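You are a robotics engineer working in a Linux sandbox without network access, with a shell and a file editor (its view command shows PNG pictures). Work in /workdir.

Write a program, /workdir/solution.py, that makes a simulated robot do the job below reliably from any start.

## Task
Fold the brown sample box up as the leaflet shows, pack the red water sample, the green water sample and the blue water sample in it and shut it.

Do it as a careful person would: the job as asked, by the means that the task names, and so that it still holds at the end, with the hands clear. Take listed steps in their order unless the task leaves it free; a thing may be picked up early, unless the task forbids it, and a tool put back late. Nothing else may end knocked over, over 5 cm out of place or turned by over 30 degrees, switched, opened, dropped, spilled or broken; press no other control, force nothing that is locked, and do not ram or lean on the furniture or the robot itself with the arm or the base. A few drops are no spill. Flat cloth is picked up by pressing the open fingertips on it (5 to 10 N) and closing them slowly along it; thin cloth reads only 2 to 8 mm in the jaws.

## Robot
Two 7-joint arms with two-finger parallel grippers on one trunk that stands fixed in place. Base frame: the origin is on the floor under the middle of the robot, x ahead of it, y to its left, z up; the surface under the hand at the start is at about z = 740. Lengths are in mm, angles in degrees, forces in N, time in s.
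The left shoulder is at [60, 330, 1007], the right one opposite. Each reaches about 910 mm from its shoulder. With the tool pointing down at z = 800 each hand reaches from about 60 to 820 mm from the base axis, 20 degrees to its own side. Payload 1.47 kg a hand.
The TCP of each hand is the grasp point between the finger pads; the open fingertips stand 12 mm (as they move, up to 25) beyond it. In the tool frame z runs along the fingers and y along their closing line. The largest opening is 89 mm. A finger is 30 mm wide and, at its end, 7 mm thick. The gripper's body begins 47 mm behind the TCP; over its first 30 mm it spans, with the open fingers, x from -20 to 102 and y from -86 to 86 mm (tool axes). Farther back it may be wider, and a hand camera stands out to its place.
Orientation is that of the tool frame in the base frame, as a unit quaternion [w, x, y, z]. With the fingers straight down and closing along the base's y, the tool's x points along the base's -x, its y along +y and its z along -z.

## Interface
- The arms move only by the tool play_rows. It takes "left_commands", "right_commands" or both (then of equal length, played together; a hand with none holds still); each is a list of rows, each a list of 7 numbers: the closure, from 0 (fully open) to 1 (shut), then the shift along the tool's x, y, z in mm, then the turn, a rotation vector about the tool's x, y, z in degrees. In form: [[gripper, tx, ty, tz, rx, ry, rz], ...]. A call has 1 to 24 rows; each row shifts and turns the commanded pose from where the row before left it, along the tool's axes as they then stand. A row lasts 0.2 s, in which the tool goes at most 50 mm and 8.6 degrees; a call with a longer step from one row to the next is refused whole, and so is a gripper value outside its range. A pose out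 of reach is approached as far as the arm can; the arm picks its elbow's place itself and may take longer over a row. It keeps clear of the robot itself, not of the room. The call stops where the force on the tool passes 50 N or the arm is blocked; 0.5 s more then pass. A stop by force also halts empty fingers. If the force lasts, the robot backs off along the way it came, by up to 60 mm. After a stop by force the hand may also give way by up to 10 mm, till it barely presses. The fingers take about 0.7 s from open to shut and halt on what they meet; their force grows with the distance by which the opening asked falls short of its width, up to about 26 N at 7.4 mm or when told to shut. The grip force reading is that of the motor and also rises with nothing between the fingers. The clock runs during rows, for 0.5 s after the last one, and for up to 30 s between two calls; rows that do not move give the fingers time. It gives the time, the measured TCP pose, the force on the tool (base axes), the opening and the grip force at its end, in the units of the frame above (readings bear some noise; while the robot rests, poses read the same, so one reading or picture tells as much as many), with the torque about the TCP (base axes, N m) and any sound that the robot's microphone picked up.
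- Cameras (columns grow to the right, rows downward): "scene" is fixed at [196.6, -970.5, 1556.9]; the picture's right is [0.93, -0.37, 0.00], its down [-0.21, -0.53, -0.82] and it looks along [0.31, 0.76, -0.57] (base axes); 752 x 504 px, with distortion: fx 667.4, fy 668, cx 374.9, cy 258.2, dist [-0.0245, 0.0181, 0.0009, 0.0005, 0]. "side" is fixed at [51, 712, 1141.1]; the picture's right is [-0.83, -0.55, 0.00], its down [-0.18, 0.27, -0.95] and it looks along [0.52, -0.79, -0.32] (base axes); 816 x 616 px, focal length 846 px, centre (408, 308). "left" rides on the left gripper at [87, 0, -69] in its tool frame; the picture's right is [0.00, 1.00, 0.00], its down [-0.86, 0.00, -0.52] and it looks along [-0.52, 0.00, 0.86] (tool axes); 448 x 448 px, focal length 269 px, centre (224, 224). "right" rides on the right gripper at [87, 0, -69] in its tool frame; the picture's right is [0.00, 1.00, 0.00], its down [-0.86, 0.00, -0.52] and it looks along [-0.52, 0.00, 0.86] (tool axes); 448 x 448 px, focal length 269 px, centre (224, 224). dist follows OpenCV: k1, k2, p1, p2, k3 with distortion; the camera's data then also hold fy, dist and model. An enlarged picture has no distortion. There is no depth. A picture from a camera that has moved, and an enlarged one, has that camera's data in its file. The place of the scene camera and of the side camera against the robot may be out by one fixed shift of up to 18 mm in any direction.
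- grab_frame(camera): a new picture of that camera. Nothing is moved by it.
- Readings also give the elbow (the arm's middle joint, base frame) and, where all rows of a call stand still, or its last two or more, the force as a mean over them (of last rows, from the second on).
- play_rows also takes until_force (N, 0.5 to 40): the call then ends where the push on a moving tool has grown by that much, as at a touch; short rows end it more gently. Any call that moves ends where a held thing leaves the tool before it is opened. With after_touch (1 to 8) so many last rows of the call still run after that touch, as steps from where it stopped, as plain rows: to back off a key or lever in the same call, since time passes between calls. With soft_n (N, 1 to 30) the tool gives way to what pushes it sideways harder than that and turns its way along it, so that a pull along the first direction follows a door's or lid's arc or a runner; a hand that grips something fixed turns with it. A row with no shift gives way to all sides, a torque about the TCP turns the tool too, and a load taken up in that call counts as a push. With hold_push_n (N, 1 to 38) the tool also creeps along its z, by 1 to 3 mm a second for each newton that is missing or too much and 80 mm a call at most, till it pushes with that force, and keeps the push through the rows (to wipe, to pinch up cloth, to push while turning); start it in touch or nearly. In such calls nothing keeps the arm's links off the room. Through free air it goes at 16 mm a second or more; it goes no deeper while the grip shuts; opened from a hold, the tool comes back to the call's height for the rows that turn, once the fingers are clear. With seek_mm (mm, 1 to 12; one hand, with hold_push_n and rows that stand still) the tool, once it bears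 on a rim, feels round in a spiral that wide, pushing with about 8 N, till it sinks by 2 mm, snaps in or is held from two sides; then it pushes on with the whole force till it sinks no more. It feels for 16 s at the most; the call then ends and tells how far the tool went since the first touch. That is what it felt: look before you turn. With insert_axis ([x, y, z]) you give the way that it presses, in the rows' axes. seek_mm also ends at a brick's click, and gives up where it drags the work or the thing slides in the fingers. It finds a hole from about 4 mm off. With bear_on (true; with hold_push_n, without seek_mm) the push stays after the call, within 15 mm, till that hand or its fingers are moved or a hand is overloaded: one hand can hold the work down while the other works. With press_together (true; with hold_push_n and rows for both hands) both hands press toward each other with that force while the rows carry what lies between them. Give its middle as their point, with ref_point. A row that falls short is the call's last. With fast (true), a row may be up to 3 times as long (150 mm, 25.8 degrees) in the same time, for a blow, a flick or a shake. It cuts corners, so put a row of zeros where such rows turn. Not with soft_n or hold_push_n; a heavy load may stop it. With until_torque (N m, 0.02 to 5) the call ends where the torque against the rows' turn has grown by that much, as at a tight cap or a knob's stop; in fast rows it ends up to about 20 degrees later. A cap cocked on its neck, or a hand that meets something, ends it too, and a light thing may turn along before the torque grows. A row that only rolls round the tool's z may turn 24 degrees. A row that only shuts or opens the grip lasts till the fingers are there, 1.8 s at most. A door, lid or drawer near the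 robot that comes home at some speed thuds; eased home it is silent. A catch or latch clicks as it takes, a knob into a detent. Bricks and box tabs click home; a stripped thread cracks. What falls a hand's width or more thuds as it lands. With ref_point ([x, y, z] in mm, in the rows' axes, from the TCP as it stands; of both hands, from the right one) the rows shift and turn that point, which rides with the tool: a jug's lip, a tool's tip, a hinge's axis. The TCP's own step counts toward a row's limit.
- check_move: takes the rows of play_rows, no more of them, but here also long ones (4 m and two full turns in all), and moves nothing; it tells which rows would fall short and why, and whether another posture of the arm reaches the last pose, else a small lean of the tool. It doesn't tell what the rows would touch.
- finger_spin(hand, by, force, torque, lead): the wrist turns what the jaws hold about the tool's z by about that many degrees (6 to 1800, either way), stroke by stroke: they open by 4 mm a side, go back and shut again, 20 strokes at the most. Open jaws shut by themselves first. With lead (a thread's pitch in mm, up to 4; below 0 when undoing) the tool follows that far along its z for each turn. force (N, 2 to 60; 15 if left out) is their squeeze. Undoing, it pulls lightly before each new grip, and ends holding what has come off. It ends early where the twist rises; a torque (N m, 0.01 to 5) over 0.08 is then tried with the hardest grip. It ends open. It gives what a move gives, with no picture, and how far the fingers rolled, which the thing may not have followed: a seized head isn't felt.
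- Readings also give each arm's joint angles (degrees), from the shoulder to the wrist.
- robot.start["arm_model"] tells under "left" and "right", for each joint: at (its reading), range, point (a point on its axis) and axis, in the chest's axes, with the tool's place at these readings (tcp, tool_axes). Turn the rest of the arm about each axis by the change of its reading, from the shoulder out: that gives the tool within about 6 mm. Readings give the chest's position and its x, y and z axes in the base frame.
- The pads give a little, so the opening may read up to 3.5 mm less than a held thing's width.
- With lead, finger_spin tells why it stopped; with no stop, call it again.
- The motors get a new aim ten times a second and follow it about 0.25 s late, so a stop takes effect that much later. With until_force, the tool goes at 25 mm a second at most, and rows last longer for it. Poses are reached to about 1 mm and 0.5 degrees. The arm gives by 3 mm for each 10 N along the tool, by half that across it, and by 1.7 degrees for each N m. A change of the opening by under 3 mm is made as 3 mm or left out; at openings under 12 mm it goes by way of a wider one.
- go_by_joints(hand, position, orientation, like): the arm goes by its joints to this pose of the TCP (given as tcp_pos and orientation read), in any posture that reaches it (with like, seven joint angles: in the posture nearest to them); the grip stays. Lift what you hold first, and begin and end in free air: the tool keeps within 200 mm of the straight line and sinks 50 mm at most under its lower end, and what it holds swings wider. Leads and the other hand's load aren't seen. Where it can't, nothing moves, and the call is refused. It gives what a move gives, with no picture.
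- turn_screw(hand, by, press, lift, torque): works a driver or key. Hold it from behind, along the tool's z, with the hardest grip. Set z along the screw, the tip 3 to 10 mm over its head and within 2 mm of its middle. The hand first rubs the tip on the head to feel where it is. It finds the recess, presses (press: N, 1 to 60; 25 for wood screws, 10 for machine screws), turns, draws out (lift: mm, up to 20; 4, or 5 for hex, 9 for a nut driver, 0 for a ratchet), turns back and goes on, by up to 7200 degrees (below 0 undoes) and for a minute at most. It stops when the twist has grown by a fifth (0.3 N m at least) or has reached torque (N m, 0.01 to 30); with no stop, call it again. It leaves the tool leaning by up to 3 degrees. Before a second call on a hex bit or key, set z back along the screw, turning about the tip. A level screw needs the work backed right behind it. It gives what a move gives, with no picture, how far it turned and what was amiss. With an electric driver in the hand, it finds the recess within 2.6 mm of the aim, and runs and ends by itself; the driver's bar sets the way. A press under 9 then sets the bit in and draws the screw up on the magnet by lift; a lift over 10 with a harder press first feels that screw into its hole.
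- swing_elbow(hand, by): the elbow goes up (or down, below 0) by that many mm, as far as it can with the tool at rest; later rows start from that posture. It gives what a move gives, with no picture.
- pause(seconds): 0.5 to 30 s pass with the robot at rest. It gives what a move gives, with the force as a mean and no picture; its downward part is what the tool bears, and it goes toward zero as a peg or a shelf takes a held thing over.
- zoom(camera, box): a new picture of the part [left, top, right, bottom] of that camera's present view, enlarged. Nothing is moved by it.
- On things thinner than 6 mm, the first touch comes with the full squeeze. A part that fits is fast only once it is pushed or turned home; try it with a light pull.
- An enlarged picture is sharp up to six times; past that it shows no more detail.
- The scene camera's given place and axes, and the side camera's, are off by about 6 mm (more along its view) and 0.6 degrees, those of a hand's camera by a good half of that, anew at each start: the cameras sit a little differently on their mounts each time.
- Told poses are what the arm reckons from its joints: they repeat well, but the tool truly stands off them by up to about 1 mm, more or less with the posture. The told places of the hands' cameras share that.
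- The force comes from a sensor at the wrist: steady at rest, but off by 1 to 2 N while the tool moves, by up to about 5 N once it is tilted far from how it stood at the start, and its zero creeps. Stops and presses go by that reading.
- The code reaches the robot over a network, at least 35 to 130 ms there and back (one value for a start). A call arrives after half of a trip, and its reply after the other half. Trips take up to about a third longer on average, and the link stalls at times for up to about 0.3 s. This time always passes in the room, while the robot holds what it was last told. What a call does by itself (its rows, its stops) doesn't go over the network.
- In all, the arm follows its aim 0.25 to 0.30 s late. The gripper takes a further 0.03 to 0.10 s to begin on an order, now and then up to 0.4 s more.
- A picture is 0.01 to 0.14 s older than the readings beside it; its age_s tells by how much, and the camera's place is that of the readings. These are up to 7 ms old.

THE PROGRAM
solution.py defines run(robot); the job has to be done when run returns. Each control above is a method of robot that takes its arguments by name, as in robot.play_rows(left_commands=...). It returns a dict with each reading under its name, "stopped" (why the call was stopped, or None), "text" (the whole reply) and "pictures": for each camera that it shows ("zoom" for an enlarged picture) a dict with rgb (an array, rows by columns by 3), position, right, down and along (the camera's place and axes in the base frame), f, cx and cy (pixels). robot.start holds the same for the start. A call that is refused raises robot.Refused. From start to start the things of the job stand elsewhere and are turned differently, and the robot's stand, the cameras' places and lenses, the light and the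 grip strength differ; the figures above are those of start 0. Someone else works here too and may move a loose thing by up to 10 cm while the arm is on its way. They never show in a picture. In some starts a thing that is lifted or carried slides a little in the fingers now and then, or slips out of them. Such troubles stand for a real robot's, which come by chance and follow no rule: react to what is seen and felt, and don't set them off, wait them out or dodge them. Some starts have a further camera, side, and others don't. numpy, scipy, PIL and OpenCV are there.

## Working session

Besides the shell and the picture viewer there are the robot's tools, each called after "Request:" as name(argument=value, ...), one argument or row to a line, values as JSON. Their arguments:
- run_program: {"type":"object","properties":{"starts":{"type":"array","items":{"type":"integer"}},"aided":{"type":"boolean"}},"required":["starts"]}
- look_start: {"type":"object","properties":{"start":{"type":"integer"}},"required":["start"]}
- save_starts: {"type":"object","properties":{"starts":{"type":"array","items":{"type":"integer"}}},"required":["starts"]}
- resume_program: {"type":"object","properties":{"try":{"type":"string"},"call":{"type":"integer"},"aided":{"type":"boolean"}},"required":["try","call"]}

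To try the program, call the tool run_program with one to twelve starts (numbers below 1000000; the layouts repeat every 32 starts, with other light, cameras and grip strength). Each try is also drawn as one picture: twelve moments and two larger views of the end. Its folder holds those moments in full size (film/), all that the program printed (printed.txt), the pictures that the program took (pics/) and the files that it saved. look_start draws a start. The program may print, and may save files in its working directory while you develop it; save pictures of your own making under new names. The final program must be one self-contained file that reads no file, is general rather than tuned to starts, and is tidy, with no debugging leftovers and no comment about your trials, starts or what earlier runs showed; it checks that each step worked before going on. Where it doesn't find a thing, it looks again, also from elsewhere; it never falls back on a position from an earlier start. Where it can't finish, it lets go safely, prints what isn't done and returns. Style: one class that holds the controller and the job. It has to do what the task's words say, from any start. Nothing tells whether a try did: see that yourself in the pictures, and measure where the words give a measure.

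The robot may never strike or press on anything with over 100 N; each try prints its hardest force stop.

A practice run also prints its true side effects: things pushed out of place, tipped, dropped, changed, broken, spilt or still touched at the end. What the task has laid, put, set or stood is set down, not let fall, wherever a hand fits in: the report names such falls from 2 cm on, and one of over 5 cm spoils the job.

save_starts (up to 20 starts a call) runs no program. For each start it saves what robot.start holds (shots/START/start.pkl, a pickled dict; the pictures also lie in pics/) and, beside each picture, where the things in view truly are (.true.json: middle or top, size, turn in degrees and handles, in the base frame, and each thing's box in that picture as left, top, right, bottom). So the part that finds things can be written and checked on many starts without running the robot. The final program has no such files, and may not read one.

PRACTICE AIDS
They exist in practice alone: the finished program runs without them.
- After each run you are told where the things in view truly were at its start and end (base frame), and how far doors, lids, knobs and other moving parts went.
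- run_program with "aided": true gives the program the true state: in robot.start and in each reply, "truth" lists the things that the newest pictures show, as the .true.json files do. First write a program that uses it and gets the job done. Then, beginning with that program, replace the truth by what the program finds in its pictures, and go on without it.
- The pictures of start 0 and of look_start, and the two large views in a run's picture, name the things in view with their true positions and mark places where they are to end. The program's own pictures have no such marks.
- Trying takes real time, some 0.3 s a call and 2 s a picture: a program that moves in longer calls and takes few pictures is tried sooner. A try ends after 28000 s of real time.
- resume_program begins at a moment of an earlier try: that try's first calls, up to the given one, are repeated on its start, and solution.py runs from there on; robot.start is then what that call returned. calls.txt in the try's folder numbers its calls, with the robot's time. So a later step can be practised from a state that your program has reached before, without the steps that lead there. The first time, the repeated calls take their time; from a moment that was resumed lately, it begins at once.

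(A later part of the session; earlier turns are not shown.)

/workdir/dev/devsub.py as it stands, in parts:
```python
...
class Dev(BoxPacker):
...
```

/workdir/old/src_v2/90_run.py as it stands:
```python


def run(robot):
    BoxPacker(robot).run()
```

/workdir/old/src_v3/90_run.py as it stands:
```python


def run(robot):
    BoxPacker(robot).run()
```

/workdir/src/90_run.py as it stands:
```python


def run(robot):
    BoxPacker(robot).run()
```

```bash
cd /workdir && cat src/25_see.py
```

```text
    # ---- Seeing, with the cameras on the hands. ----

    def view(self, hand, picture=None):
        """A picture, prepared for measuring; `clear` marks where the robot itself is not in the way."""
        picture = picture or self.robot.grab_frame(camera=hand)["pictures"][hand]
        logs = np.log(cv2.GaussianBlur(picture["rgb"].astype(np.float32), (0, 0), 0.7) + 10)
        view = SimpleNamespace(hand=hand, logs=logs, light=logs.mean(2), warmth=logs[..., 0] - logs[..., 2],
                               position=vec(*picture["position"]), f=picture["f"], middle=vec(picture["cx"], picture["cy"]) - 0.5,
                               axes=np.column_stack([picture[axis] for axis in ("right", "down", "along")]))
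        view.clear = np.zeros_like(view.light)
        view.clear[3:-35, 3:-3] = 1
        for side in HANDS:
            balls = self.arm_balls(self.pose(side), None if side == hand else self.forward(side, self.joints(side)[None])[2][0])
            for pixel, depth, radius in zip(self.project(view, balls[:, :3]), (balls[:, :3] - view.position) @ view.axes[:, 2], balls[:, 3]):
                if depth > 1.6 * radius + 20:
                    cv2.circle(view.clear, tuple(int(v) for v in pixel), int(view.f * (radius + 6) / (depth - 0.3 * radius)), 0, -1)
        return view

    def project(self, view, points):
        mount = self.mounts[view.hand]
        local = ((points - view.position) @ view.axes - mount[:3]) @ turn(mount[3:])
        return view.middle + view.f * local[..., :2] / np.maximum(local[..., 2:], 1.0)

    def from_above(self, view, image, height=0.0):
        """The image laid out on the level plane `height` over the table, cell by cell of the map."""
        return pick(image, self.project(view, np.dstack([MAP, np.full(MAP.shape[:2], self.table + height)])))

    def shape_in(self, view, angles=None):
        """The part of the picture that the box covers."""
        rotations, shifts = self.frames(angles)
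        mask = np.zeros(view.light.shape, np.uint8)
        for rotation, shift, (_, _, _, outline) in zip(rotations, shifts, PANELS.values()):
            for z in (-1.0, 1.0):
                corners = self.project(view, np.array([(x, y, z) for x, y in outline]) @ rotation.T + shift)
                cv2.fillPoly(mask, [np.clip(corners * 16, -1e6, 1e6).astype(np.int32)], 1, shift=4)
        return mask.astype(np.float32)

    def contour(self, view):
        """The box's outline against its surroundings: panel numbers, flat points, pixels and outward directions."""
        faces = RIM_POINT + np.multiply.outer((-CARD / 2, CARD / 2), UP)[:, None]
        low, high, ahead = self.project(view, self.placed(RIM_PANEL, np.array([*faces, faces[0] + RIM_WAY])))
        across = (ahead - low)[:, ::-1] * (1, -1)
        across /= np.linalg.norm(across, axis=1, keepdims=True) + 1e-9
        mask, found = self.shape_in(view), []
        for outward in (across, -across):
            upper = (np.sum((high - low) * outward, 1) > 0)[:, None]
            pixels = np.where(upper, high, low)
            good = (pick(mask, pixels + 2 * outward) + pick(mask, pixels + 5 * outward) < 0.2) & (pick(mask, pixels - 2 * outward) > 0.5)
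            good &= pick(view.clear, pixels + 4 * outward) * pick(view.clear, pixels - 4 * outward) > 0.9
            found.append((RIM_PANEL[good], np.where(upper, faces[1], faces[0])[good], pixels[good], outward[good]))
        return [np.concatenate(parts) for parts in zip(*found)]

    @staticmethod
    def edge_near(view, pixels, outward, reach):
        """How far out from each pixel the card ends, and how plainly."""
        offsets = np.arange(-reach - 1.5, reach + 1.6, 0.5)
        lines = pixels[:, None] + offsets[None, :, None] * outward[:, None]
        aside = outward[:, None, ::-1] * (1, -1)
        warmth, light = (sum(pick(image, lines + k * aside) for k in (-1, 0, 1)) / 3 for image in (view.warmth, view.light))
        steps = warmth[:, :-4] - warmth[:, 4:] + 0.3 * np.abs(light[:, :-4] - light[:, 4:])
        best, rows = 1 + np.argmax(steps[:, 1:-1], 1), np.arange(len(pixels))
        before, peak, after = (steps[rows, best + k] for k in (-1, 0, 1))
        fine = np.clip(0.5 * (after - before) / np.maximum(2 * peak - before - after, 1e-6), -1, 1)
        return offsets[best + 2] + 0.5 * fine, peak

    def fit_box(self, views, calibrate=False):
        """Moves the model of the box onto its outline in the views; returns the share of the outline that is confirmed.

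        Bent creases that nothing locks may give a little. To `calibrate` is to fit the cameras' mounts and the table too."""
        def adopt(values):
            self.centre, self.yaw, self.angles = values[:2], values[2], {**self.angles, **dict(zip(loose, values[3:]))}
            if calibrate:
                self.table, self.mounts = values[-13], dict(zip(HANDS, values[-12:].reshape(2, 6)))

        def misfit(values):
            adopt(values)
            errors = [weights * np.sum((self.project(view, self.placed(panels, points)) - targets) * outward, 1)
                      for view, panels, points, targets, outward, weights in matches]
            return np.concatenate(errors + [(values - first) / spread])

        loose = [name for name, angle in self.angles.items() if abs(angle) > 5 and ("wall top" in self.todo or name not in LOCKED)]
        first, spread = vec(*self.centre, self.yaw, *map(self.angles.get, loose)), vec(10, 10, 3, *[2] * len(loose))
        if calibrate:
            first = np.concatenate([first, [self.table], *self.mounts.values()])
            spread = np.concatenate([spread, [0.5], *[(2, 2, 2, 0.25, 0.25, 0.25)] * 2])
        values = first
        for reach in (9, 5, 3):
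            matches = []
            for view in views:
                panels, points, pixels, outward = self.contour(view)
                offsets, strength = self.edge_near(view, pixels, outward, reach)
                matches.append((view, panels, points, pixels + offsets[:, None] * outward, outward, np.clip(strength / 0.2, 0, 1)))
            values = optimize.least_squares(misfit, values, loss="soft_l1" if reach > 5 else "cauchy", f_scale=0.7,
                                            x_scale=spread, max_nfev=8).x
            adopt(values)
        return self.agreement(views)

    def agreement(self, views):
        """The share of the expected outline that the views show, in the direction in which it is least."""
        hits, total = np.zeros(2), np.full(2, 6.0)
        for view in views:
            panels, points, pixels, outward = self.contour(view)
            offsets, strength = self.edge_near(view, pixels, outward, 5)
            spots = self.placed(panels, points)
            for k, way in enumerate((self.way(1, 0), self.way(0, 1))):
                shift = self.project(view, spots + way) - pixels
                share = np.sum(shift * outward, 1) ** 2 / (np.sum(shift ** 2, 1) + 1e-9)
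                hits[k] += share @ ((np.abs(offsets) < 2) & (strength > 0.05))
                total[k] += share.sum()
        return float((hits / total).min())

    @staticmethod
    def edge_maps(view):
        """For twelve directions, how much the picture speaks for (up to 0.6) or against (-0.4) an edge that runs so."""
        slopes, maps = np.array([slope_of(view.light), slope_of(view.warmth)]), []
        for angle in range(0, 180, 15):
            along, across = (np.linalg.norm(slopes @ np.float32(level(angle + a)[:2]), axis=0) for a in (0, 90))
            kernel = np.exp(-np.sum(((np.indices((9, 9)).T - 4) @ turn(angle * UP)[:2, :2] / (3.0, 0.5)) ** 2, 2))
            strength = np.maximum(cv2.filter2D(across - 1.3 * along, -1, kernel / kernel.sum()), 0)
            strength = cv2.GaussianBlur(cv2.dilate(strength / (strength + 0.02), np.ones((3, 3))), (0, 0), 0.8)
            maps.append(strength - 0.4)
        return np.array(maps)

    def rim_match(self, views, angles):
        """How well the edges that the box would show with these angles match those in the views: in sum, and per pixel."""
        rotations, shifts = self.frames(angles)
        bends = vec(180, *({**self.angles, **angles}.get(name, 0.0) for name in NAMES[1:]))
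        edge = bends[RIM_CREASE] > 35
        panels = RIM_PANEL[edge]
        points, ahead = (np.einsum("nij,nj->ni", rotations[panels], flat[edge]) + shifts[panels] for flat in (RIM_POINT, RIM_POINT + 6 * RIM_WAY))
        total, length = 0.0, 200.0
        for view in views:
            eyes = np.einsum("kji,kj->ki", rotations, view.position - shifts)[:, None]
            ends = (points - shifts[:, None]) @ rotations
            behind = (eyes[..., 2] * ends[..., 2] < 0) & (np.abs(ends[..., 2]) > CARD / 2)
            hits = ends + (eyes - ends) * np.where(behind, ends[..., 2] / (ends[..., 2] - eyes[..., 2] + 1e-9), 0)[..., None]
            cells = np.clip(hits[..., :2] + 300.5, 0, 599).astype(int)
            seen = ~np.any(behind & (CHART[cells[..., 1], cells[..., 0]] == np.arange(len(NAMES))[:, None]), 0)
            pixels = self.project(view, points[seen])
            ways = self.project(view, ahead[seen]) - pixels
            lengths = np.linalg.norm(ways, axis=1)
            cover = np.exp(-distance.cdist(pixels, pixels, "sqeuclidean") / 14.0) @ lengths / 6.6
            columns, rows = np.clip(pixels + 0.5, 0, vec(*view.light.shape[::-1]) - 1).astype(int).T
            directions = np.round(np.degrees(np.arctan2(ways[:, 1], ways[:, 0])) / 15).astype(int) % 12
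            weights = view.clear[rows, columns] * lengths / np.maximum(cover, 1.0)
            total, length = total + view.edges[directions, rows, columns] @ weights, length + weights.sum()
        return total, total / length

    def measure(self, views, creases, *sweeps):
        """Bends a chain of creases, singly and in opposed pairs, by each sweep of angles in turn to match the views best."""
        least = vec(*(-45 if name in EARS else 0 for name in creases))
        first = angles = vec(*(self.angles.get(name, 0.0) for name in creases))
        singles = np.eye(len(creases))
        for sweep, way in itertools.product(sweeps, [*singles, *(singles[:-1] - singles[1:])]):
            trials = [angles] + [trial for trial in angles + np.outer(sweep, way) if np.all((least <= trial) & (trial < 112))]
            angles = max(trials, key=lambda trial: self.rim_match(views, dict(zip(creases, trial)))[0] - 0.4 * np.minimum(np.abs(trial - first), 25).sum())
        self.angles = {**self.angles, **dict(zip(creases, angles))}

    def locate_box(self, views, guesses, turns):
        """Finds the box, from where it was or else anywhere, and the angles of the creases for which there are guesses.
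        Tells whether the views agree with the result."""
        for view in views:
            view.edges = self.edge_maps(view)
        start, fits = (self.centre, self.yaw, self.angles), []
        for anywhere in (False, True):
            for guess in guesses:
                self.centre, self.yaw, self.angles = *start[:2], {**start[2], **guess}
                if anywhere:
                    self.search_box(views, turns)
                self.fit_box(views)
                self.measure(views, list(guess), range(-120, 121, 5), range(-10, 11, 2))
                for name in (*EARS, "left side", "right side") if set(EARS) & set(self.todo) else ():
                    self.measure(views, [name], range(-30, 31, 3))
                self.fit_box(views)
                fits.append((*self.rim_match(views, {}), self.centre, self.yaw, self.angles))
            _, match, self.centre, self.yaw, self.angles = max(fits, key=lambda fit: fit[0])
            self.found = fits
            if match > (0.2 if anywhere else 0.28):
                return True
        self.centre, self.yaw, self.angles = start
        return False

    def search_box(self, views, turns):
        """Tries the box's outline at every place of the map, turned by each of `turns`, and adopts the best."""
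        slopes = []
        for view in views:
            slope = slope_of(cv2.GaussianBlur(self.from_above(view, view.warmth), (0, 0), 0.8))
            slope *= (cv2.erode(self.from_above(view, view.clear), np.ones((5, 5))) > 0.9)[..., None]
            slopes.append(cv2.GaussianBlur(slope / (np.linalg.norm(slope, axis=2, keepdims=True) + 0.02), (0, 0), 1.0))
        best, half = (-np.inf,), 85
        for self.yaw in self.yaw + np.asarray(turns):
            score = 0
            for view, slope in zip(views, slopes):
                rays = self.placed(RIM_PANEL, RIM_POINT) - view.position
                spots = view.position[:2] + rays[:, :2] * (self.table - view.position[2]) / rays[:, 2:] - self.centre
                shape = np.zeros((2 * half + 1,) * 2, np.float32)
                for number in range(len(PANELS)):
                    cv2.fillPoly(shape, [((spots[RIM_PANEL == number] / CELL + half) * 16).astype(np.int32)], 1, shift=4)
                rim = slope_of(cv2.morphologyEx(shape, cv2.MORPH_CLOSE, np.ones((3, 3))))
                score = score + sum(cv2.filter2D(slope[..., k], -1, rim[..., k], borderType=cv2.BORDER_CONSTANT) for k in (0, 1))
            cell = np.unravel_index(np.argmax(score), score.shape)
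            best = max(best, (score[cell], *MAP[cell], wrap(self.yaw)))
        self.centre, self.yaw = vec(*best[1:3]), best[3]

    def sample_match(self, view, tint, centres, angle, floor, spread):
        """For a sample at each of the centres, the share of its outline across which its colour fades, within `spread` mm."""
        points = SAMPLE_POINTS @ turn(angle * UP).T + vec(*centres.mean(0), self.table + floor)
        corners = self.project(view, points)
        hull = cv2.convexHull(corners.astype(np.float32), returnPoints=False)[:, 0]
        hull = np.append(hull, hull[0])
        edges = np.diff(corners[hull], axis=0)
        lengths = np.linalg.norm(edges, axis=1) + 1e-6
        marks = np.interp(np.linspace(0, lengths.sum(), 40, endpoint=False), [0, *np.cumsum(lengths)], range(len(hull)))
        edge, part = marks.astype(int), (marks % 1)[:, None]
        rim = (1 - part) * points[hull[edge]] + part * points[hull[edge + 1]]
        outward = (edges / lengths[:, None])[edge, ::-1] * (1, -1) * (1 + spread * view.f / np.linalg.norm(points[0] - view.position))
        pixels = self.project(view, rim + np.pad(centres - centres.mean(0), ((0, 0), (0, 1)))[:, None])
        steps = (pick(tint, pixels - outward) - pick(tint, pixels + outward)) * (pick(view.clear, pixels + outward) > 0.9)
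        return np.mean(steps / (np.abs(steps) + 0.15), 1)

    def fit_sample(self, tinted, centre, angles, floor, reach):
        """(Match, centre, heading) of the best fitting sample within `reach` of the centre, in pairs of a view and its tint."""
        shifts = np.linspace(-reach, reach, 17)
        centres = centre + np.array(list(itertools.product(shifts, shifts)))
        matches = np.array([[self.sample_match(view, tint, centres, angle, floor, reach / 10) for angle in angles] for view, tint in tinted])
        match = np.sort(matches, 0)[len(tinted) // 2:].mean(0)
        row, column = np.unravel_index(np.argmax(match), match.shape)
        return match.max(), centres[column], wrap(angles[row])

    def sight_sample(self, views, colour, floor=0.0):
        """(Centre, heading of the cap) of a sample that lies `floor` over the table, or None if the views don't show it."""
        tinted, guesses = [], []
        for view in views:
            red, green, blue = view.logs.transpose(2, 0, 1)
            tint = {"red": np.minimum(red - green - 0.6, red - green - 1.5 * (green - blue) - 0.2),
                    "green": np.minimum(green - red - 0.2, green - blue - 0.1),
                    "blue": np.minimum(blue - red - 0.4, blue - green - 0.2)}[colour]
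            size = 2 + int(7 * view.f / (view.position[2] - self.table))
            tinted.append((view, cv2.morphologyEx(np.minimum(tint, 0.2), cv2.MORPH_CLOSE, np.ones((size | 1,) * 2))))
            labels, _ = ndimage.label(cv2.morphologyEx(np.uint8(tinted[-1][1] * view.clear > 0), cv2.MORPH_OPEN, np.ones((3, 3))))
            sizes = np.bincount(labels.ravel())[1:]
            for label in 1 + np.argsort(-sizes)[:min(3, np.sum(sizes > 25))]:
                ray = view.axes @ vec(*(np.argwhere(labels == label).mean(0)[::-1] - view.middle), view.f)
                spot = view.position + ray * (self.table + floor + 20 - view.position[2]) / ray[2]
                if unit(ray)[2] < -0.4 and self.on_table(spot) > -20:
                    guesses.append(self.fit_sample(tinted[-1:], spot[:2], np.arange(0, 360, 15), floor, 36.0))
        fits = [self.fit_sample(tinted, centre, angle + np.add.outer((0, 180), np.arange(-12, 13, 2)).ravel(), floor, 8.0)
                for _, centre, angle in sorted(guesses, key=lambda guess: -guess[0])[:3]]
        match, centre, angle = max(fits, key=lambda fit: fit[0], default=(0.0, None, None))
        return (centre, angle) if match > 0.3 else None

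    def edge_cells(self, view):
        """The cells of the map where the view shows an edge beside box and samples, its slope, and whether it is brown on white."""
        clear = cv2.erode(self.from_above(view, view.clear * (1 - self.shape_in(view))), np.ones((5, 5))) > 0.9
        for centre, _ in self.samples.values():
            clear &= np.linalg.norm(MAP - centre, axis=2) > 55
        light, warmth = (slope_of(self.from_above(view, cv2.GaussianBlur(image, (0, 0), 0.8))) for image in (view.light, view.warmth))
        slope = light + warmth * np.sign(np.sum(light * warmth, 2, keepdims=True))
        edge = clear & (np.linalg.norm(slope, axis=2) > 0.04)
        drawn = (np.linalg.norm(warmth, axis=2) > 0.05) & (np.sum(light * warmth, 2) < -0.004)
        return MAP[edge], slope[edge], drawn[edge]

    def on_table(self, points):
        """How far the points lie within the table's edges."""
        points = np.asarray(points)[..., :2]
        return np.min([limit - points @ normal for normal, limit in self.borders] + [np.full(points.shape[:-1], 999.0)], 0)

    def off_leaflet(self, points):
        """How far the points lie before the leaflet, which leans back from its foot."""
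        if self.leaflet is None:
            return np.full(len(points), 999.0)
        normal, foot = self.leaflet
        heights = points[:, 2] - self.table
        return np.maximum((foot - points[:, :2] @ normal) * cos(25) + heights * sin(25), heights - 280)

    @staticmethod
    def line_votes(spots, slopes, angles):
        """How much edge lies along each straight line, by the heading of its normal and its distance in cells."""
        votes = []
        for angle in angles:
            weights = np.abs(slopes @ level(angle)[:2]) - 3 * np.abs(slopes @ level(angle + 90)[:2])
            cells = np.clip(spots @ level(angle)[:2] / CELL + 0.5, 0, 160).astype(int)
            votes.append(np.bincount(cells, np.clip(weights / 0.06, 0, 1) * (cells > 15), 161)[:160])
        votes = ndimage.uniform_filter1d(np.array(votes), 3) * CELL
        return votes - ndimage.uniform_filter1d(votes, 15)

    def find_table(self, edges):
        """Finds the table's edges beside the box and before it: long straight lines on which the views agree."""
        self.borders, angles = [], np.arange(70, 291)
        while len(self.borders) < 5:
            votes = np.array([self.line_votes(spots[inside] - self.centre, slopes[inside], angles)
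                              for spots, slopes, _ in edges for inside in [self.on_table(spots) > 14]])
            support = votes.sum(0) - votes.max(0)
            index, far = np.unravel_index(np.argmax(support), support.shape)
            if support.max() < 260:
                return
            normal = level(angles[index])[:2]
            self.borders.append((normal, far * CELL + normal @ self.centre))

    def find_leaflet(self, edges):
        """Finds the largest patch of drawings on the table, and the line along its foot."""
        def cells(spots):
            return tuple(np.round((spots - MAP[0, 0]) / CELL).astype(int).T[::-1])

        marks = np.concatenate([spots[drawn & (self.on_table(spots) > 20)] for spots, _, drawn in edges])
        density = np.zeros(MAP.shape[:2])
        np.add.at(density, cells(marks), 1)
        labels, _ = ndimage.label(ndimage.gaussian_filter(density, 5) > 0.06)
        sizes = np.bincount(labels[cells(marks)], minlength=2)[1:]
        self.leaflet = None
        if sizes.max() > 100:
            patch = labels == 1 + np.argmax(sizes)
            marks = marks[patch[cells(marks)]]
            angles = heading(marks.mean(0) - self.centre) + np.arange(-50, 51)
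            patch = ndimage.binary_dilation(patch, iterations=5)
            sharpness = sum(np.sum(self.line_votes(spots[near] - self.centre, slopes[near], angles) ** 2, 1)
                            for spots, slopes, _ in edges for near in [patch[cells(spots)] & (self.on_table(spots) > 20)])
            normal = level(angles[np.argmax(sharpness)])[:2]
            self.leaflet = normal, np.percentile(marks @ normal, 2) - 15
```

```bash
cd /workdir && cat sum.sh brief.sh detail.sh; cat dev/devsub.py; cat exp/watch.py; ls runs | tail -12; ls runs/055_start4
```

```text
#!/bin/bash
# sum.sh RUN: unusual lines
grep -E "TROUBLE|STOP|SHORT|VISION|UNTWIST|CRASH|check[2-9]|check1 0\.[0-2]|## (carry|drag)|END" runs/$1/log.txt | grep -v "held thing" | sed -E 's/ true .*//; s/^\[([0-9]+) [0-9]+s\] #+ */\1 /; s/array//g; s/np.float64//g; s/  +/ /g; s/out of reach, approached as far as the arm can//; s/\(1 is at the shoulder\)//' | cut -c1-${W:-100} | tr '\n' ';'; echo
#!/bin/bash
# brief.sh RUN [from] [to]: key lines
sed -n "/####.*${2:-.}/,/####.*${3:-zzz}/p" runs/$1/log.txt | grep "##" | grep -v -E "## (hover.*[0-9]  true|peek|grip|carried)" | sed -E 's/ at \[[^]]*\] [-0-9.]+//; s/err \[[^]]*\] [-0-9.]+//; s/^\[([0-9]+) [0-9]+s\] #+ */\1 /; s/fold the //; s/array//g; s/  +/ /g; s/stopped in row/row/' | cut -c1-${W:-110} | tr '\n' ';'; echo
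#!/bin/bash
# detail.sh RUN from to
sed -n "/####.*$2/,/####.*$3/p" runs/$1/log.txt | grep -v -E "elbows|agreement" | sed -E 's/^\[([0-9]+) [0-9]+s\]/\1/; s/\[ +/[/g; s/  +/ /g' | awk '/peek/{sub(/.*peek/,""); printf " |%s",$0; next}{printf "\n%s",substr($0,1,115)}'; echo


import pickle, time, traceback
np.set_printoptions(precision=1, suppress=True, linewidth=200)
SHORT = {'left side':'Ls','right side':'Rs','left front ear':'Lf','right front ear':'Rf','left back ear':'Lb','right back ear':'Rb','front wall':'A','wall top':'B','inner wall':'C','back wall':'D','lid':'L','left wing':'Lw','right wing':'Rw','flap':'F'}
PIV = {'right side':(81.5,0),'left side':(-81.5,0),'front wall':(0,-66.5),'back wall':(0,66.5)}
STATE = ("table", "borders", "leaflet", "mounts", "centre", "yaw", "angles", "samples", "packed", "todo", "model", "chest", "girth")


class Proxy:
    def __init__(self, robot, dev):
        self._r, self._d = robot, dev
        self.start, self.Refused = robot.start, robot.Refused

    def __getattr__(self, name):
        f = getattr(self._r, name)
        def call(**k):
            r = f(**k)
            self._d.calls += 1
            self._d.note(r)
            return r
        return call


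class Dev(BoxPacker):
    guided = False

    def __init__(self, robot, resume=None):
        self.calls, self.th, self.fresh, self.shots, self.states, self.tag, self.quiet = 0, {}, set(), [], {}, "", False
        self.file = open("log.txt", "w")
        proxy = Proxy(robot, self)
        self.note(robot.start)
        if resume:
            self.calls, state = resume
            proxy.start = {**proxy.pause(seconds=0.5), "arm_model": state["model"]}
        super().__init__(proxy)
        if resume:
            self.__dict__.update(state)
            for h in HANDS:
                w = self.aim[h][2]
                self.aim[h] = self.aim[h][:2] + (0.0 if w < 2 else FULL_OPEN if w > 87 else w,)

    def log(self, *a):
        print(f"[{self.calls} {self.reading['time_s']:.0f}s]", *a, file=self.file, flush=True)

    def note(self, r):
        t = r.get("truth")
        if t:
            t = t.get("things", []) if isinstance(t, dict) else t
            names = [x["name"].replace("brown sample box", "").replace("lid wing", "wing").replace("lid flap", "flap").replace(" water sample", "").strip() or "box" for x in t]
            self.th.update(zip(names, t))
            self.fresh |= set(names)

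    def true_place(self):
        if "box" not in self.fresh:
            return None
        A, B = [(0, 0)], [self.th["box"]["centre"][:2]]
        for k, p in PIV.items():
            if k in self.fresh:
                A.append(p); B.append(self.th[k]["pivot"][:2])
        a, b = np.array(A) @ [1, 1j], np.array(B) @ [1, 1j]
        r = np.exp(1j * np.radians(self.th["box"]["yaw"]))
        if len(A) > 3:
            r = np.sum((b - b.mean()) * np.conj(a - a.mean())); r /= abs(r)
        c = b.mean() - r * a.mean()
        return vec(c.real, c.imag), float(np.degrees(np.angle(r)))

    def true_angles(self):
        return {k: self.th[k]["now"] for k in SHORT if k in self.th}

    def state(self):
        return pickle.loads(pickle.dumps({k: getattr(self, k) for k in STATE}))

    def save(self):
        self.states[self.calls] = self.state()
        pickle.dump((self.shots, self.states), open("dev.pkl", "wb"))

    def view(self, hand, picture=None):
        if hand == "left" or self.calls != getattr(self, "last_view", -1):
            self.fresh = set()
        v = super().view(hand, picture)
        self.last_view = self.calls
        st = self.state(); st.pop("model")
        self.shots.append(dict(call=self.calls, hand=hand, tag=self.tag, state=st, fresh=set(self.fresh), truth=dict(self.th), place=self.true_place(),
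                               reading={k: x for k, x in self.reading.items() if k not in ("pictures", "text", "truth", "arm_model")}))
        return v

    def compare(self, what, loose=()):
        place = self.true_place()
        text = f"{what} at {self.centre} {self.yaw:.1f} " + " ".join(f"{SHORT[k]}={self.angles[k]:.0f}" for k in loose)
        if place:
            e, a = self.centre - place[0], wrap(self.yaw - place[1])
            bad = np.linalg.norm(e) > 4 or abs(a) > 1.6
            text += f" err {e} {a:.1f} {'VISION-OFF' if bad else ''} true " + " ".join(f"{SHORT[k]}={x:.0f}" for k, x in self.true_angles().items() if abs(x) > 1.5)
            if self.guided:
                if bad:
                    self.centre, self.yaw = place
                if what.startswith("check"):
                    self.angles.update(self.true_angles())
        self.log("##", text)

    def survey(self):
        self.tag = "survey"
        super().survey()
        self.compare("survey")
        self.log("## table", round(self.table, 1), [(round(heading(n)), round(l)) for n, l in self.borders], "leaflet", self.leaflet and (round(heading(self.leaflet[0])), round(self.leaflet[1])), self.samples)

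    def fit_box(self, *a, **k):
        c, y = self.centre, self.yaw
        r = super().fit_box(*a, **k)
        if self.tag.startswith("hover"):
            self.log("## agreement", round(r, 2), round(np.linalg.norm(self.centre - c), 1), round(self.yaw - y, 1))
        return r

    def hover(self, goals, hands):
        self.tag = "hover " + self.todo[0]
        super().hover(goals, hands)
        self.compare("hover")

    def check_box(self, guesses=({},), *a, **k):
        loose = list(guesses[0])
        self.tag = "check " + ",".join(loose)
        n = len(self.shots)
        super().check_box(guesses, *a, **k)
        self.compare(f"check{(len(self.shots) - n) // 2} {max(f[1] for f in self.found):.2f} {self.unseen or ''}", loose)

    def untwist(self):
        before = [self.joints(h) for h in HANDS]
        r = super().untwist()
        if r:
            self.log("## UNTWIST", *before, *[self.joints(h) for h in HANDS])
        return r

    def extra_views(self):
        pass

    def insist(self, what, attempt, done):
        self.save()
        self.log("#### ", what)
        def tried():
            try:
                attempt()
            except (Trouble, self.robot.Refused) as e:
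                self.log("## TROUBLE", e)
                raise
        super().insist(what, tried, done)

    def choose_pair(self, step):
        c = super().choose_pair(step)
        self.last_choice = c
        return c

    def bear_down(self, hand, force):
        c = self.last_choice
        self.log("## pair", round(c.margin), c.worker, c.index, c.holder, c.hold)
        super().bear_down(hand, force)

    def drag(self, path):
        self.log("## drag", path[0], "->", path[-1], self.in_the_way(path))
        super().drag(path)

    def carry(self, colour, places, *a):
        self.tag = "carry " + colour
        self.log("## carry", colour, self.samples[colour], "->", places[0][:2])
        r = super().carry(colour, places, *a)
        self.log("## carried", r, self.samples[colour])
        return r

    def choose_carry(self, *a):
        r = super().choose_carry(*a)
        self.log("## grip", r and r[:3])
        return r

    def st(self, hand, tag=""):
        p, R = self.pose(hand), np.array([self.way(1, 0), self.way(0, 1), UP])
        tip = p[0] + p[1][:, 2] * tip_reach(p[2])
        self.log(tag, hand[0], "tip", R @ (tip - self.at(0, 0)), "e", R @ (p[0] - self.aim[hand][0]), "F", R @ self.force(hand), "w", round(p[2], 1), round(self.aim[hand][2], 1), "g", self.reading[hand + "_gripper_force"])

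    def play(self, tracks, **o):
        stop = super().play(tracks, **o)
        for hand in tracks:
            self.st(hand, f"{len(tracks[hand]):2d}")
        for l in self.reading["text"].split("\n"):
            if "short" in l:
                self.log("## SHORT", l[:200])
        if stop and "as much as was asked" not in stop:
            self.log("## STOP", stop[:120])
        for l in self.reading["text"].split("\n"):
            if l.startswith("heard"):
                self.log("## SOUND", l)
        return stop

    def wait(self, seconds):
        super().wait(seconds)
        if self.watch and self.todo and self.todo[0] in self.watched:
            self.st(self.last_choice.worker, "wait")
            self.peek(self.last_choice.worker)

    def peek(self, hand, tag=""):
        self.robot.grab_frame(camera=self.peek_with or hand)
        self.log("## peek", tag, " ".join(f"{SHORT[k]}={x:.0f}" for k, x in self.true_angles().items() if abs(x) > 1.5 and SHORT[k] in self.watch))

    watch, chunk, peek_with = (), 99, None

    def stroke(self, hand, track):
        if not (self.watch and self.todo and self.todo[0] in self.watched):
            return super().stroke(hand, track)
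        for k in range(0, len(track), self.chunk):
            super().stroke(hand, track[k:k + self.chunk])
            if np.abs(self.force(hand)).max() > 1.5:
                self.peek(hand)

    def raise_elbows(self):
        before = [vec(*self.reading[h + "_elbow"]) for h in HANDS]
        super().raise_elbows()
        self.log("elbows", *[(b.round(), (self.reading[h + "_elbow"] - b).round(), round(np.linalg.norm(self.inverse(h, [self.pose(h)])[1][0, 3] - self.reading[h + "_elbow"]))) for h, b in zip(HANDS, before)])

    def run(self):
        try:
            super().run()
        except Exception:
            self.log("## CRASH", traceback.format_exc())
            print("CRASH")
        self.save()
        self.log("## END", self.todo)
Dev.watch, Dev.chunk, Dev.watched = ("A", "B", "C"), 99, ("inner wall",)
054_start10
054_start11
054_start6
054_start9
055_start1
055_start10
055_start12
055_start13
055_start14
055_start15
055_start4
055_start7
calls.txt
dev.pkl
film
film.png
log.txt
pics
printed.txt
solution.py
```

```bash
cd /workdir && ./brief.sh runs/055_start4 | cut -c1-220 | tail -60
```

```text
sed: can't read runs/runs/055_start4/log.txt: No such file or directory
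```

```bash
cd /workdir && W=200 ./brief.sh 055_start4 | tr ';' '\n' | tail -40; echo ------; W=200 ./brief.sh 055_start14 | tr ';' '\n' | grep -v -E "pair|check1" | tail -40
```

```text
10 left side
10 carry blue (([718.6, 214.4]), np.float64(114.0)) -> (([696., 296.]), 0)
26 agreement 0.79 1.2 0.0
27 pair 11 left 0 right 46
45 check1 0.39 Ls=89 true Ls=87 Lf=-12 Lb=-12
45 slide the box
45 drag [ 617.7 80.6 -141.6] -> [ 560. 60. -210.] ['red', 'green']
45 carry red (([ 666.9, -203.3]), np.float64(-6.0)) -> (([728., 392.]), 0)
60 TROUBLE the green sample cannot be laid aside
60 right side
63 agreement 0.84 1.2 0.1
64 pair 10 right 0 left 4
83 check1 0.40 Rs=89 true Ls=87 Rs=88 Lf=-12 Rf=-15 Lb=-12 Rb=-15
83 left back ear
83 drag [ 622.3 80. -141.6] -> [ 560. 90. -180.] []
87 agreement 0.6 1.0 -0.1
95 check1 0.38 true Ls=86 Rs=88 Lf=-12 Rf=-15 Lb=-12 Rb=-15
98 agreement 0.45 4.8 -1.4
103 check1 0.39 true Ls=86 Rs=88 Lf=-12 Rf=-15 Lb=-12 Rb=-15
107 pair 7 left 1 right 40
113 STOP row 3 (right hand): the held thing left the tool
 the commanded pose is now the measured one
117 check1 0.38 Lb=91 true Ls=78 Rs=88 Lf=-12 Rf=-15 Lb=89 Rb=-15
117 right back ear
117 TROUBLE the green sample cannot be laid aside
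126 check3 0.40 Rb=-16 true Ls=78 Rs=88 Lf=-12 Rf=-15 Lb=89 Rb=-15
126 TROUBLE the green sample cannot be laid aside
135 check3 0.39 Rb=-16 true Ls=78 Rs=88 Lf=-12 Rf=-15 Lb=89 Rb=-15
135 TROUBLE the green sample cannot be laid aside
144 check3 0.39 Rb=-16 true Ls=78 Rs=88 Lf=-12 Rf=-15 Lb=89 Rb=-15
144 TROUBLE the green sample cannot be laid aside
155 check3 0.40 Rb=-15 true Ls=78 Rs=88 Lf=-12 Rf=-15 Lb=89 Rb=-15
159 END ['right back ear', 'left front ear', 'right front ear', 'inner wall', 'front wall', 'wall top', 'left wing', 'right wing', 'flap', 'back wall', 'lid']

------
10 left side
10 carry red (([ 447.4, -159.9]), np.float64(-77.0)) -> (([376., -88.]), 0)
24 agreement 0.63 1.2 0.4
45 slide the box
45 drag [ 573.4 8.2 -131.2] -> [ 560. -30. -240.] ['red', 'green', 'blue']
45 carry red (([374.7, -89.9]), np.float64(2.0)) -> (([696., 264.]), 0)
59 TROUBLE the green sample cannot be laid aside
59 right side
59 carry blue (([669.3, 176.4]), np.float64(86.0)) -> (([376., -88.]), 0)
76 agreement 0.59 0.8 -0.0
95 left back ear
95 drag [ 576.2 7.9 -131. ] -> [ 530. 0. -210.] ['green', 'blue']
95 carry green (([ 582.8, -257.3]), np.float64(167.0)) -> (([696., 168.]), 0)
108 TROUBLE the blue sample cannot be laid aside
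117 check3 0.44 Lb=-12 true Ls=86 Rs=92 Lf=-12 Rf=-31 Lb=-12 Rb=-31
117 drag [ 576.5 8.2 -131. ] -> [ 530. 0. -210.] ['blue']
117 TROUBLE the blue sample cannot be laid aside
127 check3 0.44 Lb=-12 true Ls=86 Rs=92 Lf=-12 Rf=-31 Lb=-12 Rb=-31
127 drag [ 576.4 8.3 -131. ] -> [ 530. 0. -210.] ['blue']
127 TROUBLE the blue sample cannot be laid aside
138 check3 0.44 Lb=-12 true Ls=86 Rs=92 Lf=-12 Rf=-31 Lb=-12 Rb=-31
138 drag [ 576.7 8.4 -131. ] -> [ 530. 0. -210.] ['blue']
138 TROUBLE the blue sample cannot be laid aside
148 check3 0.44 Lb=-12 true Ls=86 Rs=92 Lf=-12 Rf=-31 Lb=-12 Rb=-31
152 END ['left back ear', 'right back ear', 'left front ear', 'right front ear', 'inner wall', 'front wall', 'wall top', 'left wing', 'right wing', 'flap', 'back wall', 'lid']
```

View /workdir/runs/055_start4/film.png

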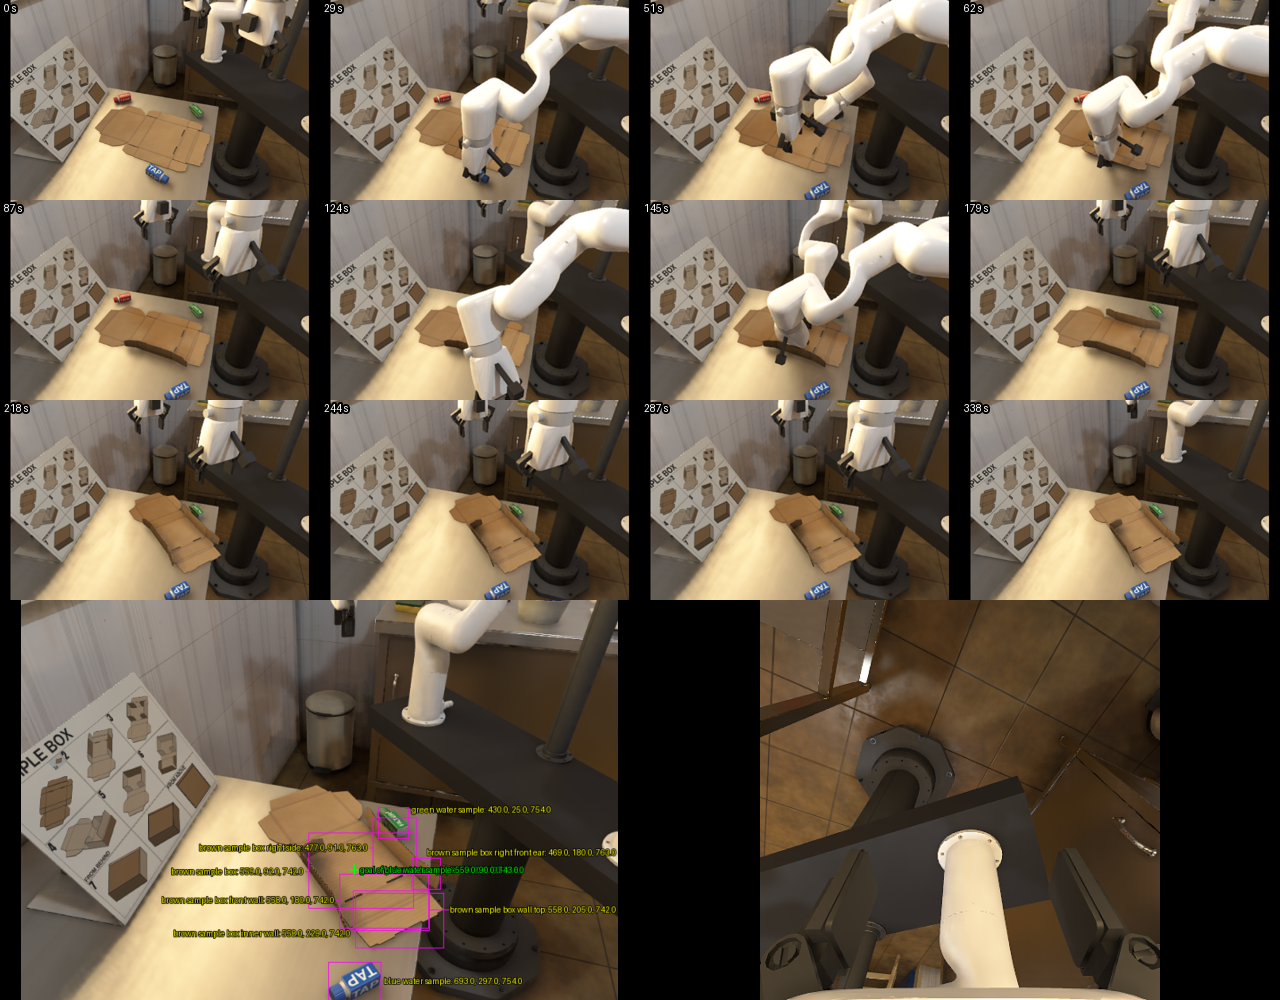

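View /workdir/runs/055_start14/film.png

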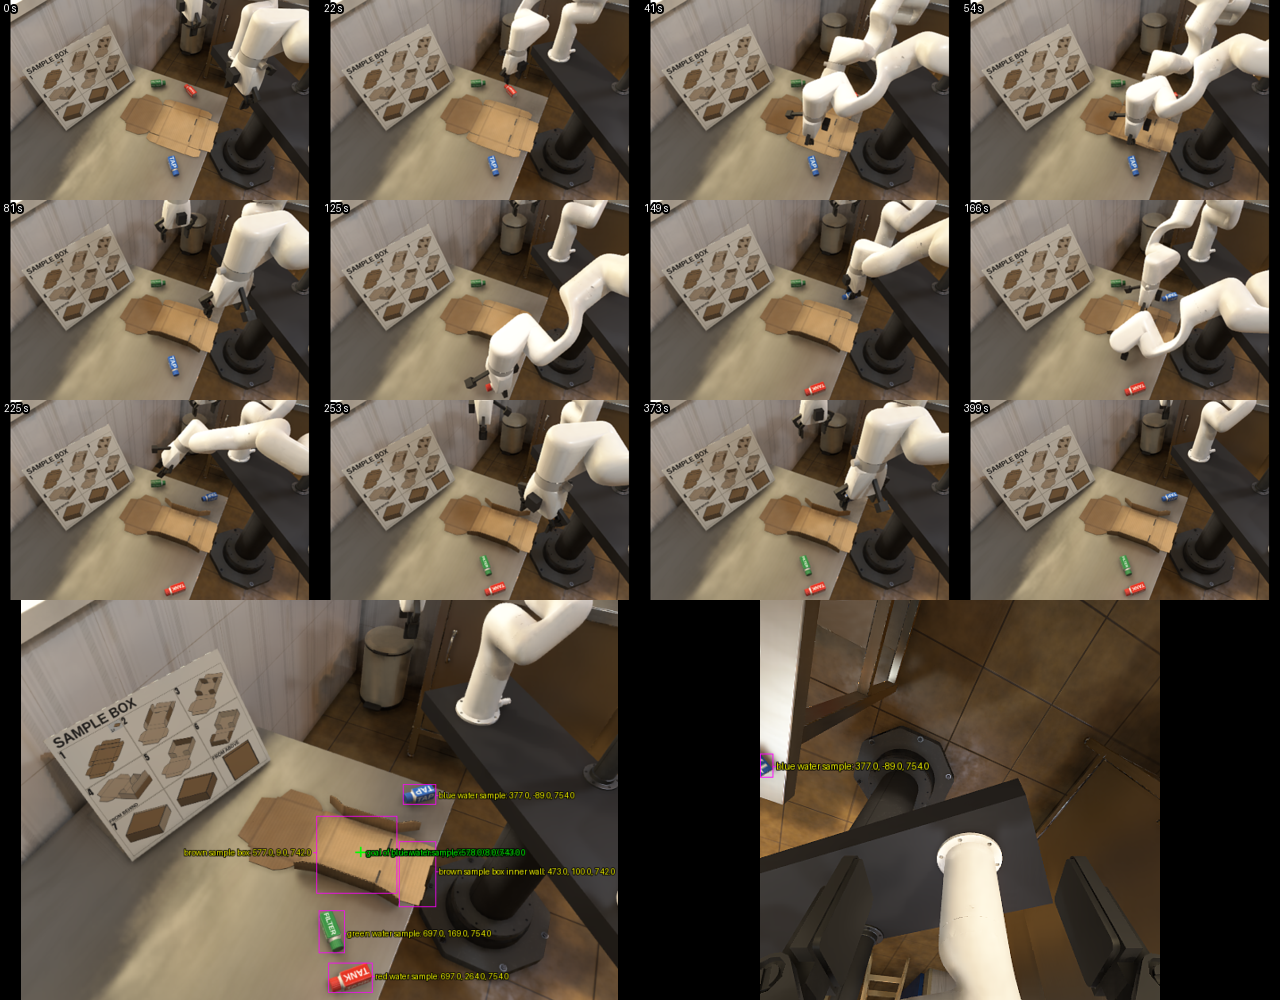

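```bash
cd /workdir && cat dev/dry.py dev/offline.py dev/shots.py build.py dev/sub.py
```

```text
"""runs the job against a kinematic fake, to catch plain errors"""
import sys,time,pickle; sys.path.insert(0,'/workdir/dev')
import offline, numpy as np
from scipy.spatial.transform import Rotation as R
S=offline.load(); SC=pickle.load(open('/workdir/dev/scenes.pkl','rb'))
class Robot(offline.Fake):
    class Refused(Exception): pass
    def init(s,d): s.d=d; s.p={h:list(d.pose(h)) for h in S.HANDS}; s.t=0; s.f={h:0 for h in S.HANDS}; s.n=0; s.worst=99
    def reply(s,stop=None):
        r={'stopped':stop,'text':'heard: click','time_s':s.t}; s.n+=1
        for h,(p,a,w) in s.p.items():
            j,pp,m=s.d.inverse(h,[(p,a,w)]); s.worst=min(s.worst,m[0])
            if m[0]<0: print('   out of reach',h,p.round(),m.round(),s.d.todo[:1])
            r.update({h+'_tcp_pos':p,h+'_orientation':np.roll(R.from_matrix(a).as_quat(),1),h+'_grip_width':w+5*(15<w<22 or 66<w<68),h+'_ft_force':[0,0,s.f[h]],h+'_joint angles':j[0],h+'_gripper_force':0,h+'_elbow':pp[0,3]})
        return r
    def swing_elbow(s,**k): return s.reply()
    def pause(s,seconds): s.t+=seconds; return s.reply()
    def play_rows(s,fast=False,until_force=None,hold_push_n=0,**k):
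        for h in S.HANDS:
            rows=k.get(h+'_commands')
            if rows:
                assert len(rows)<=24; s.f[h]=hold_push_n; n=len(rows)
                for g,*r in rows:
                    assert np.linalg.norm(r[:3])<=50*(1+2*fast) and np.linalg.norm(r[3:])<=8.6*(1+2*fast),r
                    p,a,_=s.p[h]; s.p[h]=[p+a@r[:3],a@S.turn(r[3:]),(1-g)*S.FULL_OPEN]
        s.t+=0.5+0.2*n
        return s.reply('stopped in row 1' if until_force and n<7 else None)
class Dry(S.BoxPacker):
    def survey(s): s.look(1,(500,-30))
    def view(s,h): return None
    def fit_box(s,*a,**k): return 1
    def note_samples(s,*a): return []
    def check_box(s,*a,**k): s.look(0)
    def is_folded(s,n): s.check_box(); s.angles={**s.angles,**S.FOLDS[n][0],**(S.LOCKED if n=='wall top' else {})}; return True
    def sight_sample(s,v,c,*a): return s.samples[c]
    def catch_edge(s,h,lane,*a,**k): return lane
    def choose_carry(s,c,*a):
        r=super().choose_carry(c,*a); print('  carry',c,r and (r[:3],r[3][0].round())); return r
    def drag(s,p): print('  drag',p[-1].round()); super().drag(p)
for n in map(int,sys.argv[1:]):
    r=Robot(n); d=Dry(r); r.init(d); d.__dict__.update(SC[n]); t=time.time(); print('start',n); d.run(); print('  sim',round(r.t),'calls',r.n,'cpu',round(time.time()-t),'worst',round(r.worst))
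import pickle,sys,types,glob,numpy as np
sys.path.insert(0,'/workdir')
def load():
    m=types.ModuleType('sol'); src=''.join(open(p).read() for p in sorted(glob.glob('/workdir/src/[0-8]*.py')))
    open('/tmp/sol.py','w').write(src)
    exec(compile(src,'/tmp/sol.py','exec'),m.__dict__); return m
class Fake:
    def __init__(s,n): s.start=pickle.load(open(f'/workdir/shots/{n%32}/start.pkl','rb'))
def make(S,n=3,centre=(422,-26),yaw=-91):
    d=S.BoxPacker(Fake(n)); d.centre=np.array(centre,float); d.yaw=yaw
    return d
"""Rebuild views of a dev run offline."""
import sys,pickle,json,os,glob; sys.path.insert(0,'/workdir/dev'); sys.path.insert(0,'/workdir')
import offline, numpy as np, cv2
from scipy.spatial.transform import Rotation
def load(run):
    shots,states=pickle.load(open(f'/workdir/runs/{run}/dev.pkl','rb'))
    files={h:[(p,np.array(json.load(open(p[:-4]+'.json'))['position'])) for p in sorted(glob.glob(f'/workdir/runs/{run}/pics/*_{h}.png'),key=lambda p:int(os.path.basename(p).split('_')[0]))] for h in ('left','right')}
    at={'left':0,'right':0}
    for s in shots:
        h=s['hand']; w,x,y,z=s['reading'][h+'_orientation']; cam=np.array(s['reading'][h+'_tcp_pos'])+Rotation.from_quat([x,y,z,w]).apply([87,0,-69])
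        s['run']=run; s['path']=None
        for k in range(at[h],len(files[h])):
            if np.linalg.norm(files[h][k][1]-cam)<3: s['path']=files[h][k][0]; at[h]=k+1; break
    return [s for s in shots if s['path']],states
def picture(sh):
    p=sh['path']; j=json.load(open(p[:-4]+'.json')); j['rgb']=cv2.imread(p)[...,::-1].copy(); return j
def restore(S,sh,d=None):
    if d is None: d=offline.make(S,int(sh['run'].split('start')[1]))
    st=pickle.loads(pickle.dumps(sh['state'])); d.__dict__.update(st); d.reading=sh['reading']; return d
def view(d,sh):
    d.reading=sh['reading']; p=picture(sh); v=d.view(sh['hand'],p); v.rgb=p['rgb']; return v
def sheet(ims,cols,out='/tmp/m.png'):
    h=max(i.shape[0] for i in ims); w=max(i.shape[1] for i in ims); rows=-(-len(ims)//cols)
    M=np.zeros((rows*h,cols*w,3),np.uint8)
    for k,i in enumerate(ims): M[k//cols*h:k//cols*h+i.shape[0],k%cols*w:k%cols*w+i.shape[1]]=i
    cv2.imwrite(out,M)
#!/usr/bin/env python3
"""build.py            -> final program
build.py dev [guided] [RUN CALL] [extra.py] -> dev program (resuming from the state saved in RUN at CALL)"""
import sys,glob,pickle,os
parts=[open(p).read() for p in sorted(glob.glob('/workdir/src/[0-8]*.py'))]
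a=sys.argv[1:]
if a:
    parts.append(open('/workdir/dev/devsub.py').read())
    resume='None'
    runs=[x for x in a if x.startswith('runs/')]
    if runs:
        call=int(a[a.index(runs[0])+1]); states=pickle.load(open(f'/workdir/{runs[0]}/dev.pkl','rb'))[1]
        k=max(c for c in states if c<=call); print('state of call',k,states[k]['todo'][:1])
        resume=f'({call}, pickle.loads({pickle.dumps(states[k])!r}))'
    parts.append(f'''

Dev.guided = {'guided' in a}
RESUME = {resume}
if RESUME:
    Dev.do_job = Dev.go_on


def run(robot):
    Dev(robot, RESUME).run()
''')
    parts+=['\n\n'+open(x).read() for x in a if x.endswith('.py')]
else:
    parts.append(open('/workdir/src/90_run.py').read())
open(os.environ.get('OUT','/workdir/solution.py'),'w').write(''.join(parts))
compile(''.join(parts),'solution.py','exec')
def sub(p,pairs):
    p='/workdir/'+p; s=open(p).read()
    for a,b in pairs:
        assert a in s,(p,a)
        s=s.replace(a,b)
    open(p,'w').write(s)
```

```bash
cd /workdir && cat > exp/surveyonly.py <<'EOF'
Dev.go_on = lambda self: None
EOF
python3 build.py dev exp/surveyonly.py
```

```text
(no output)
```

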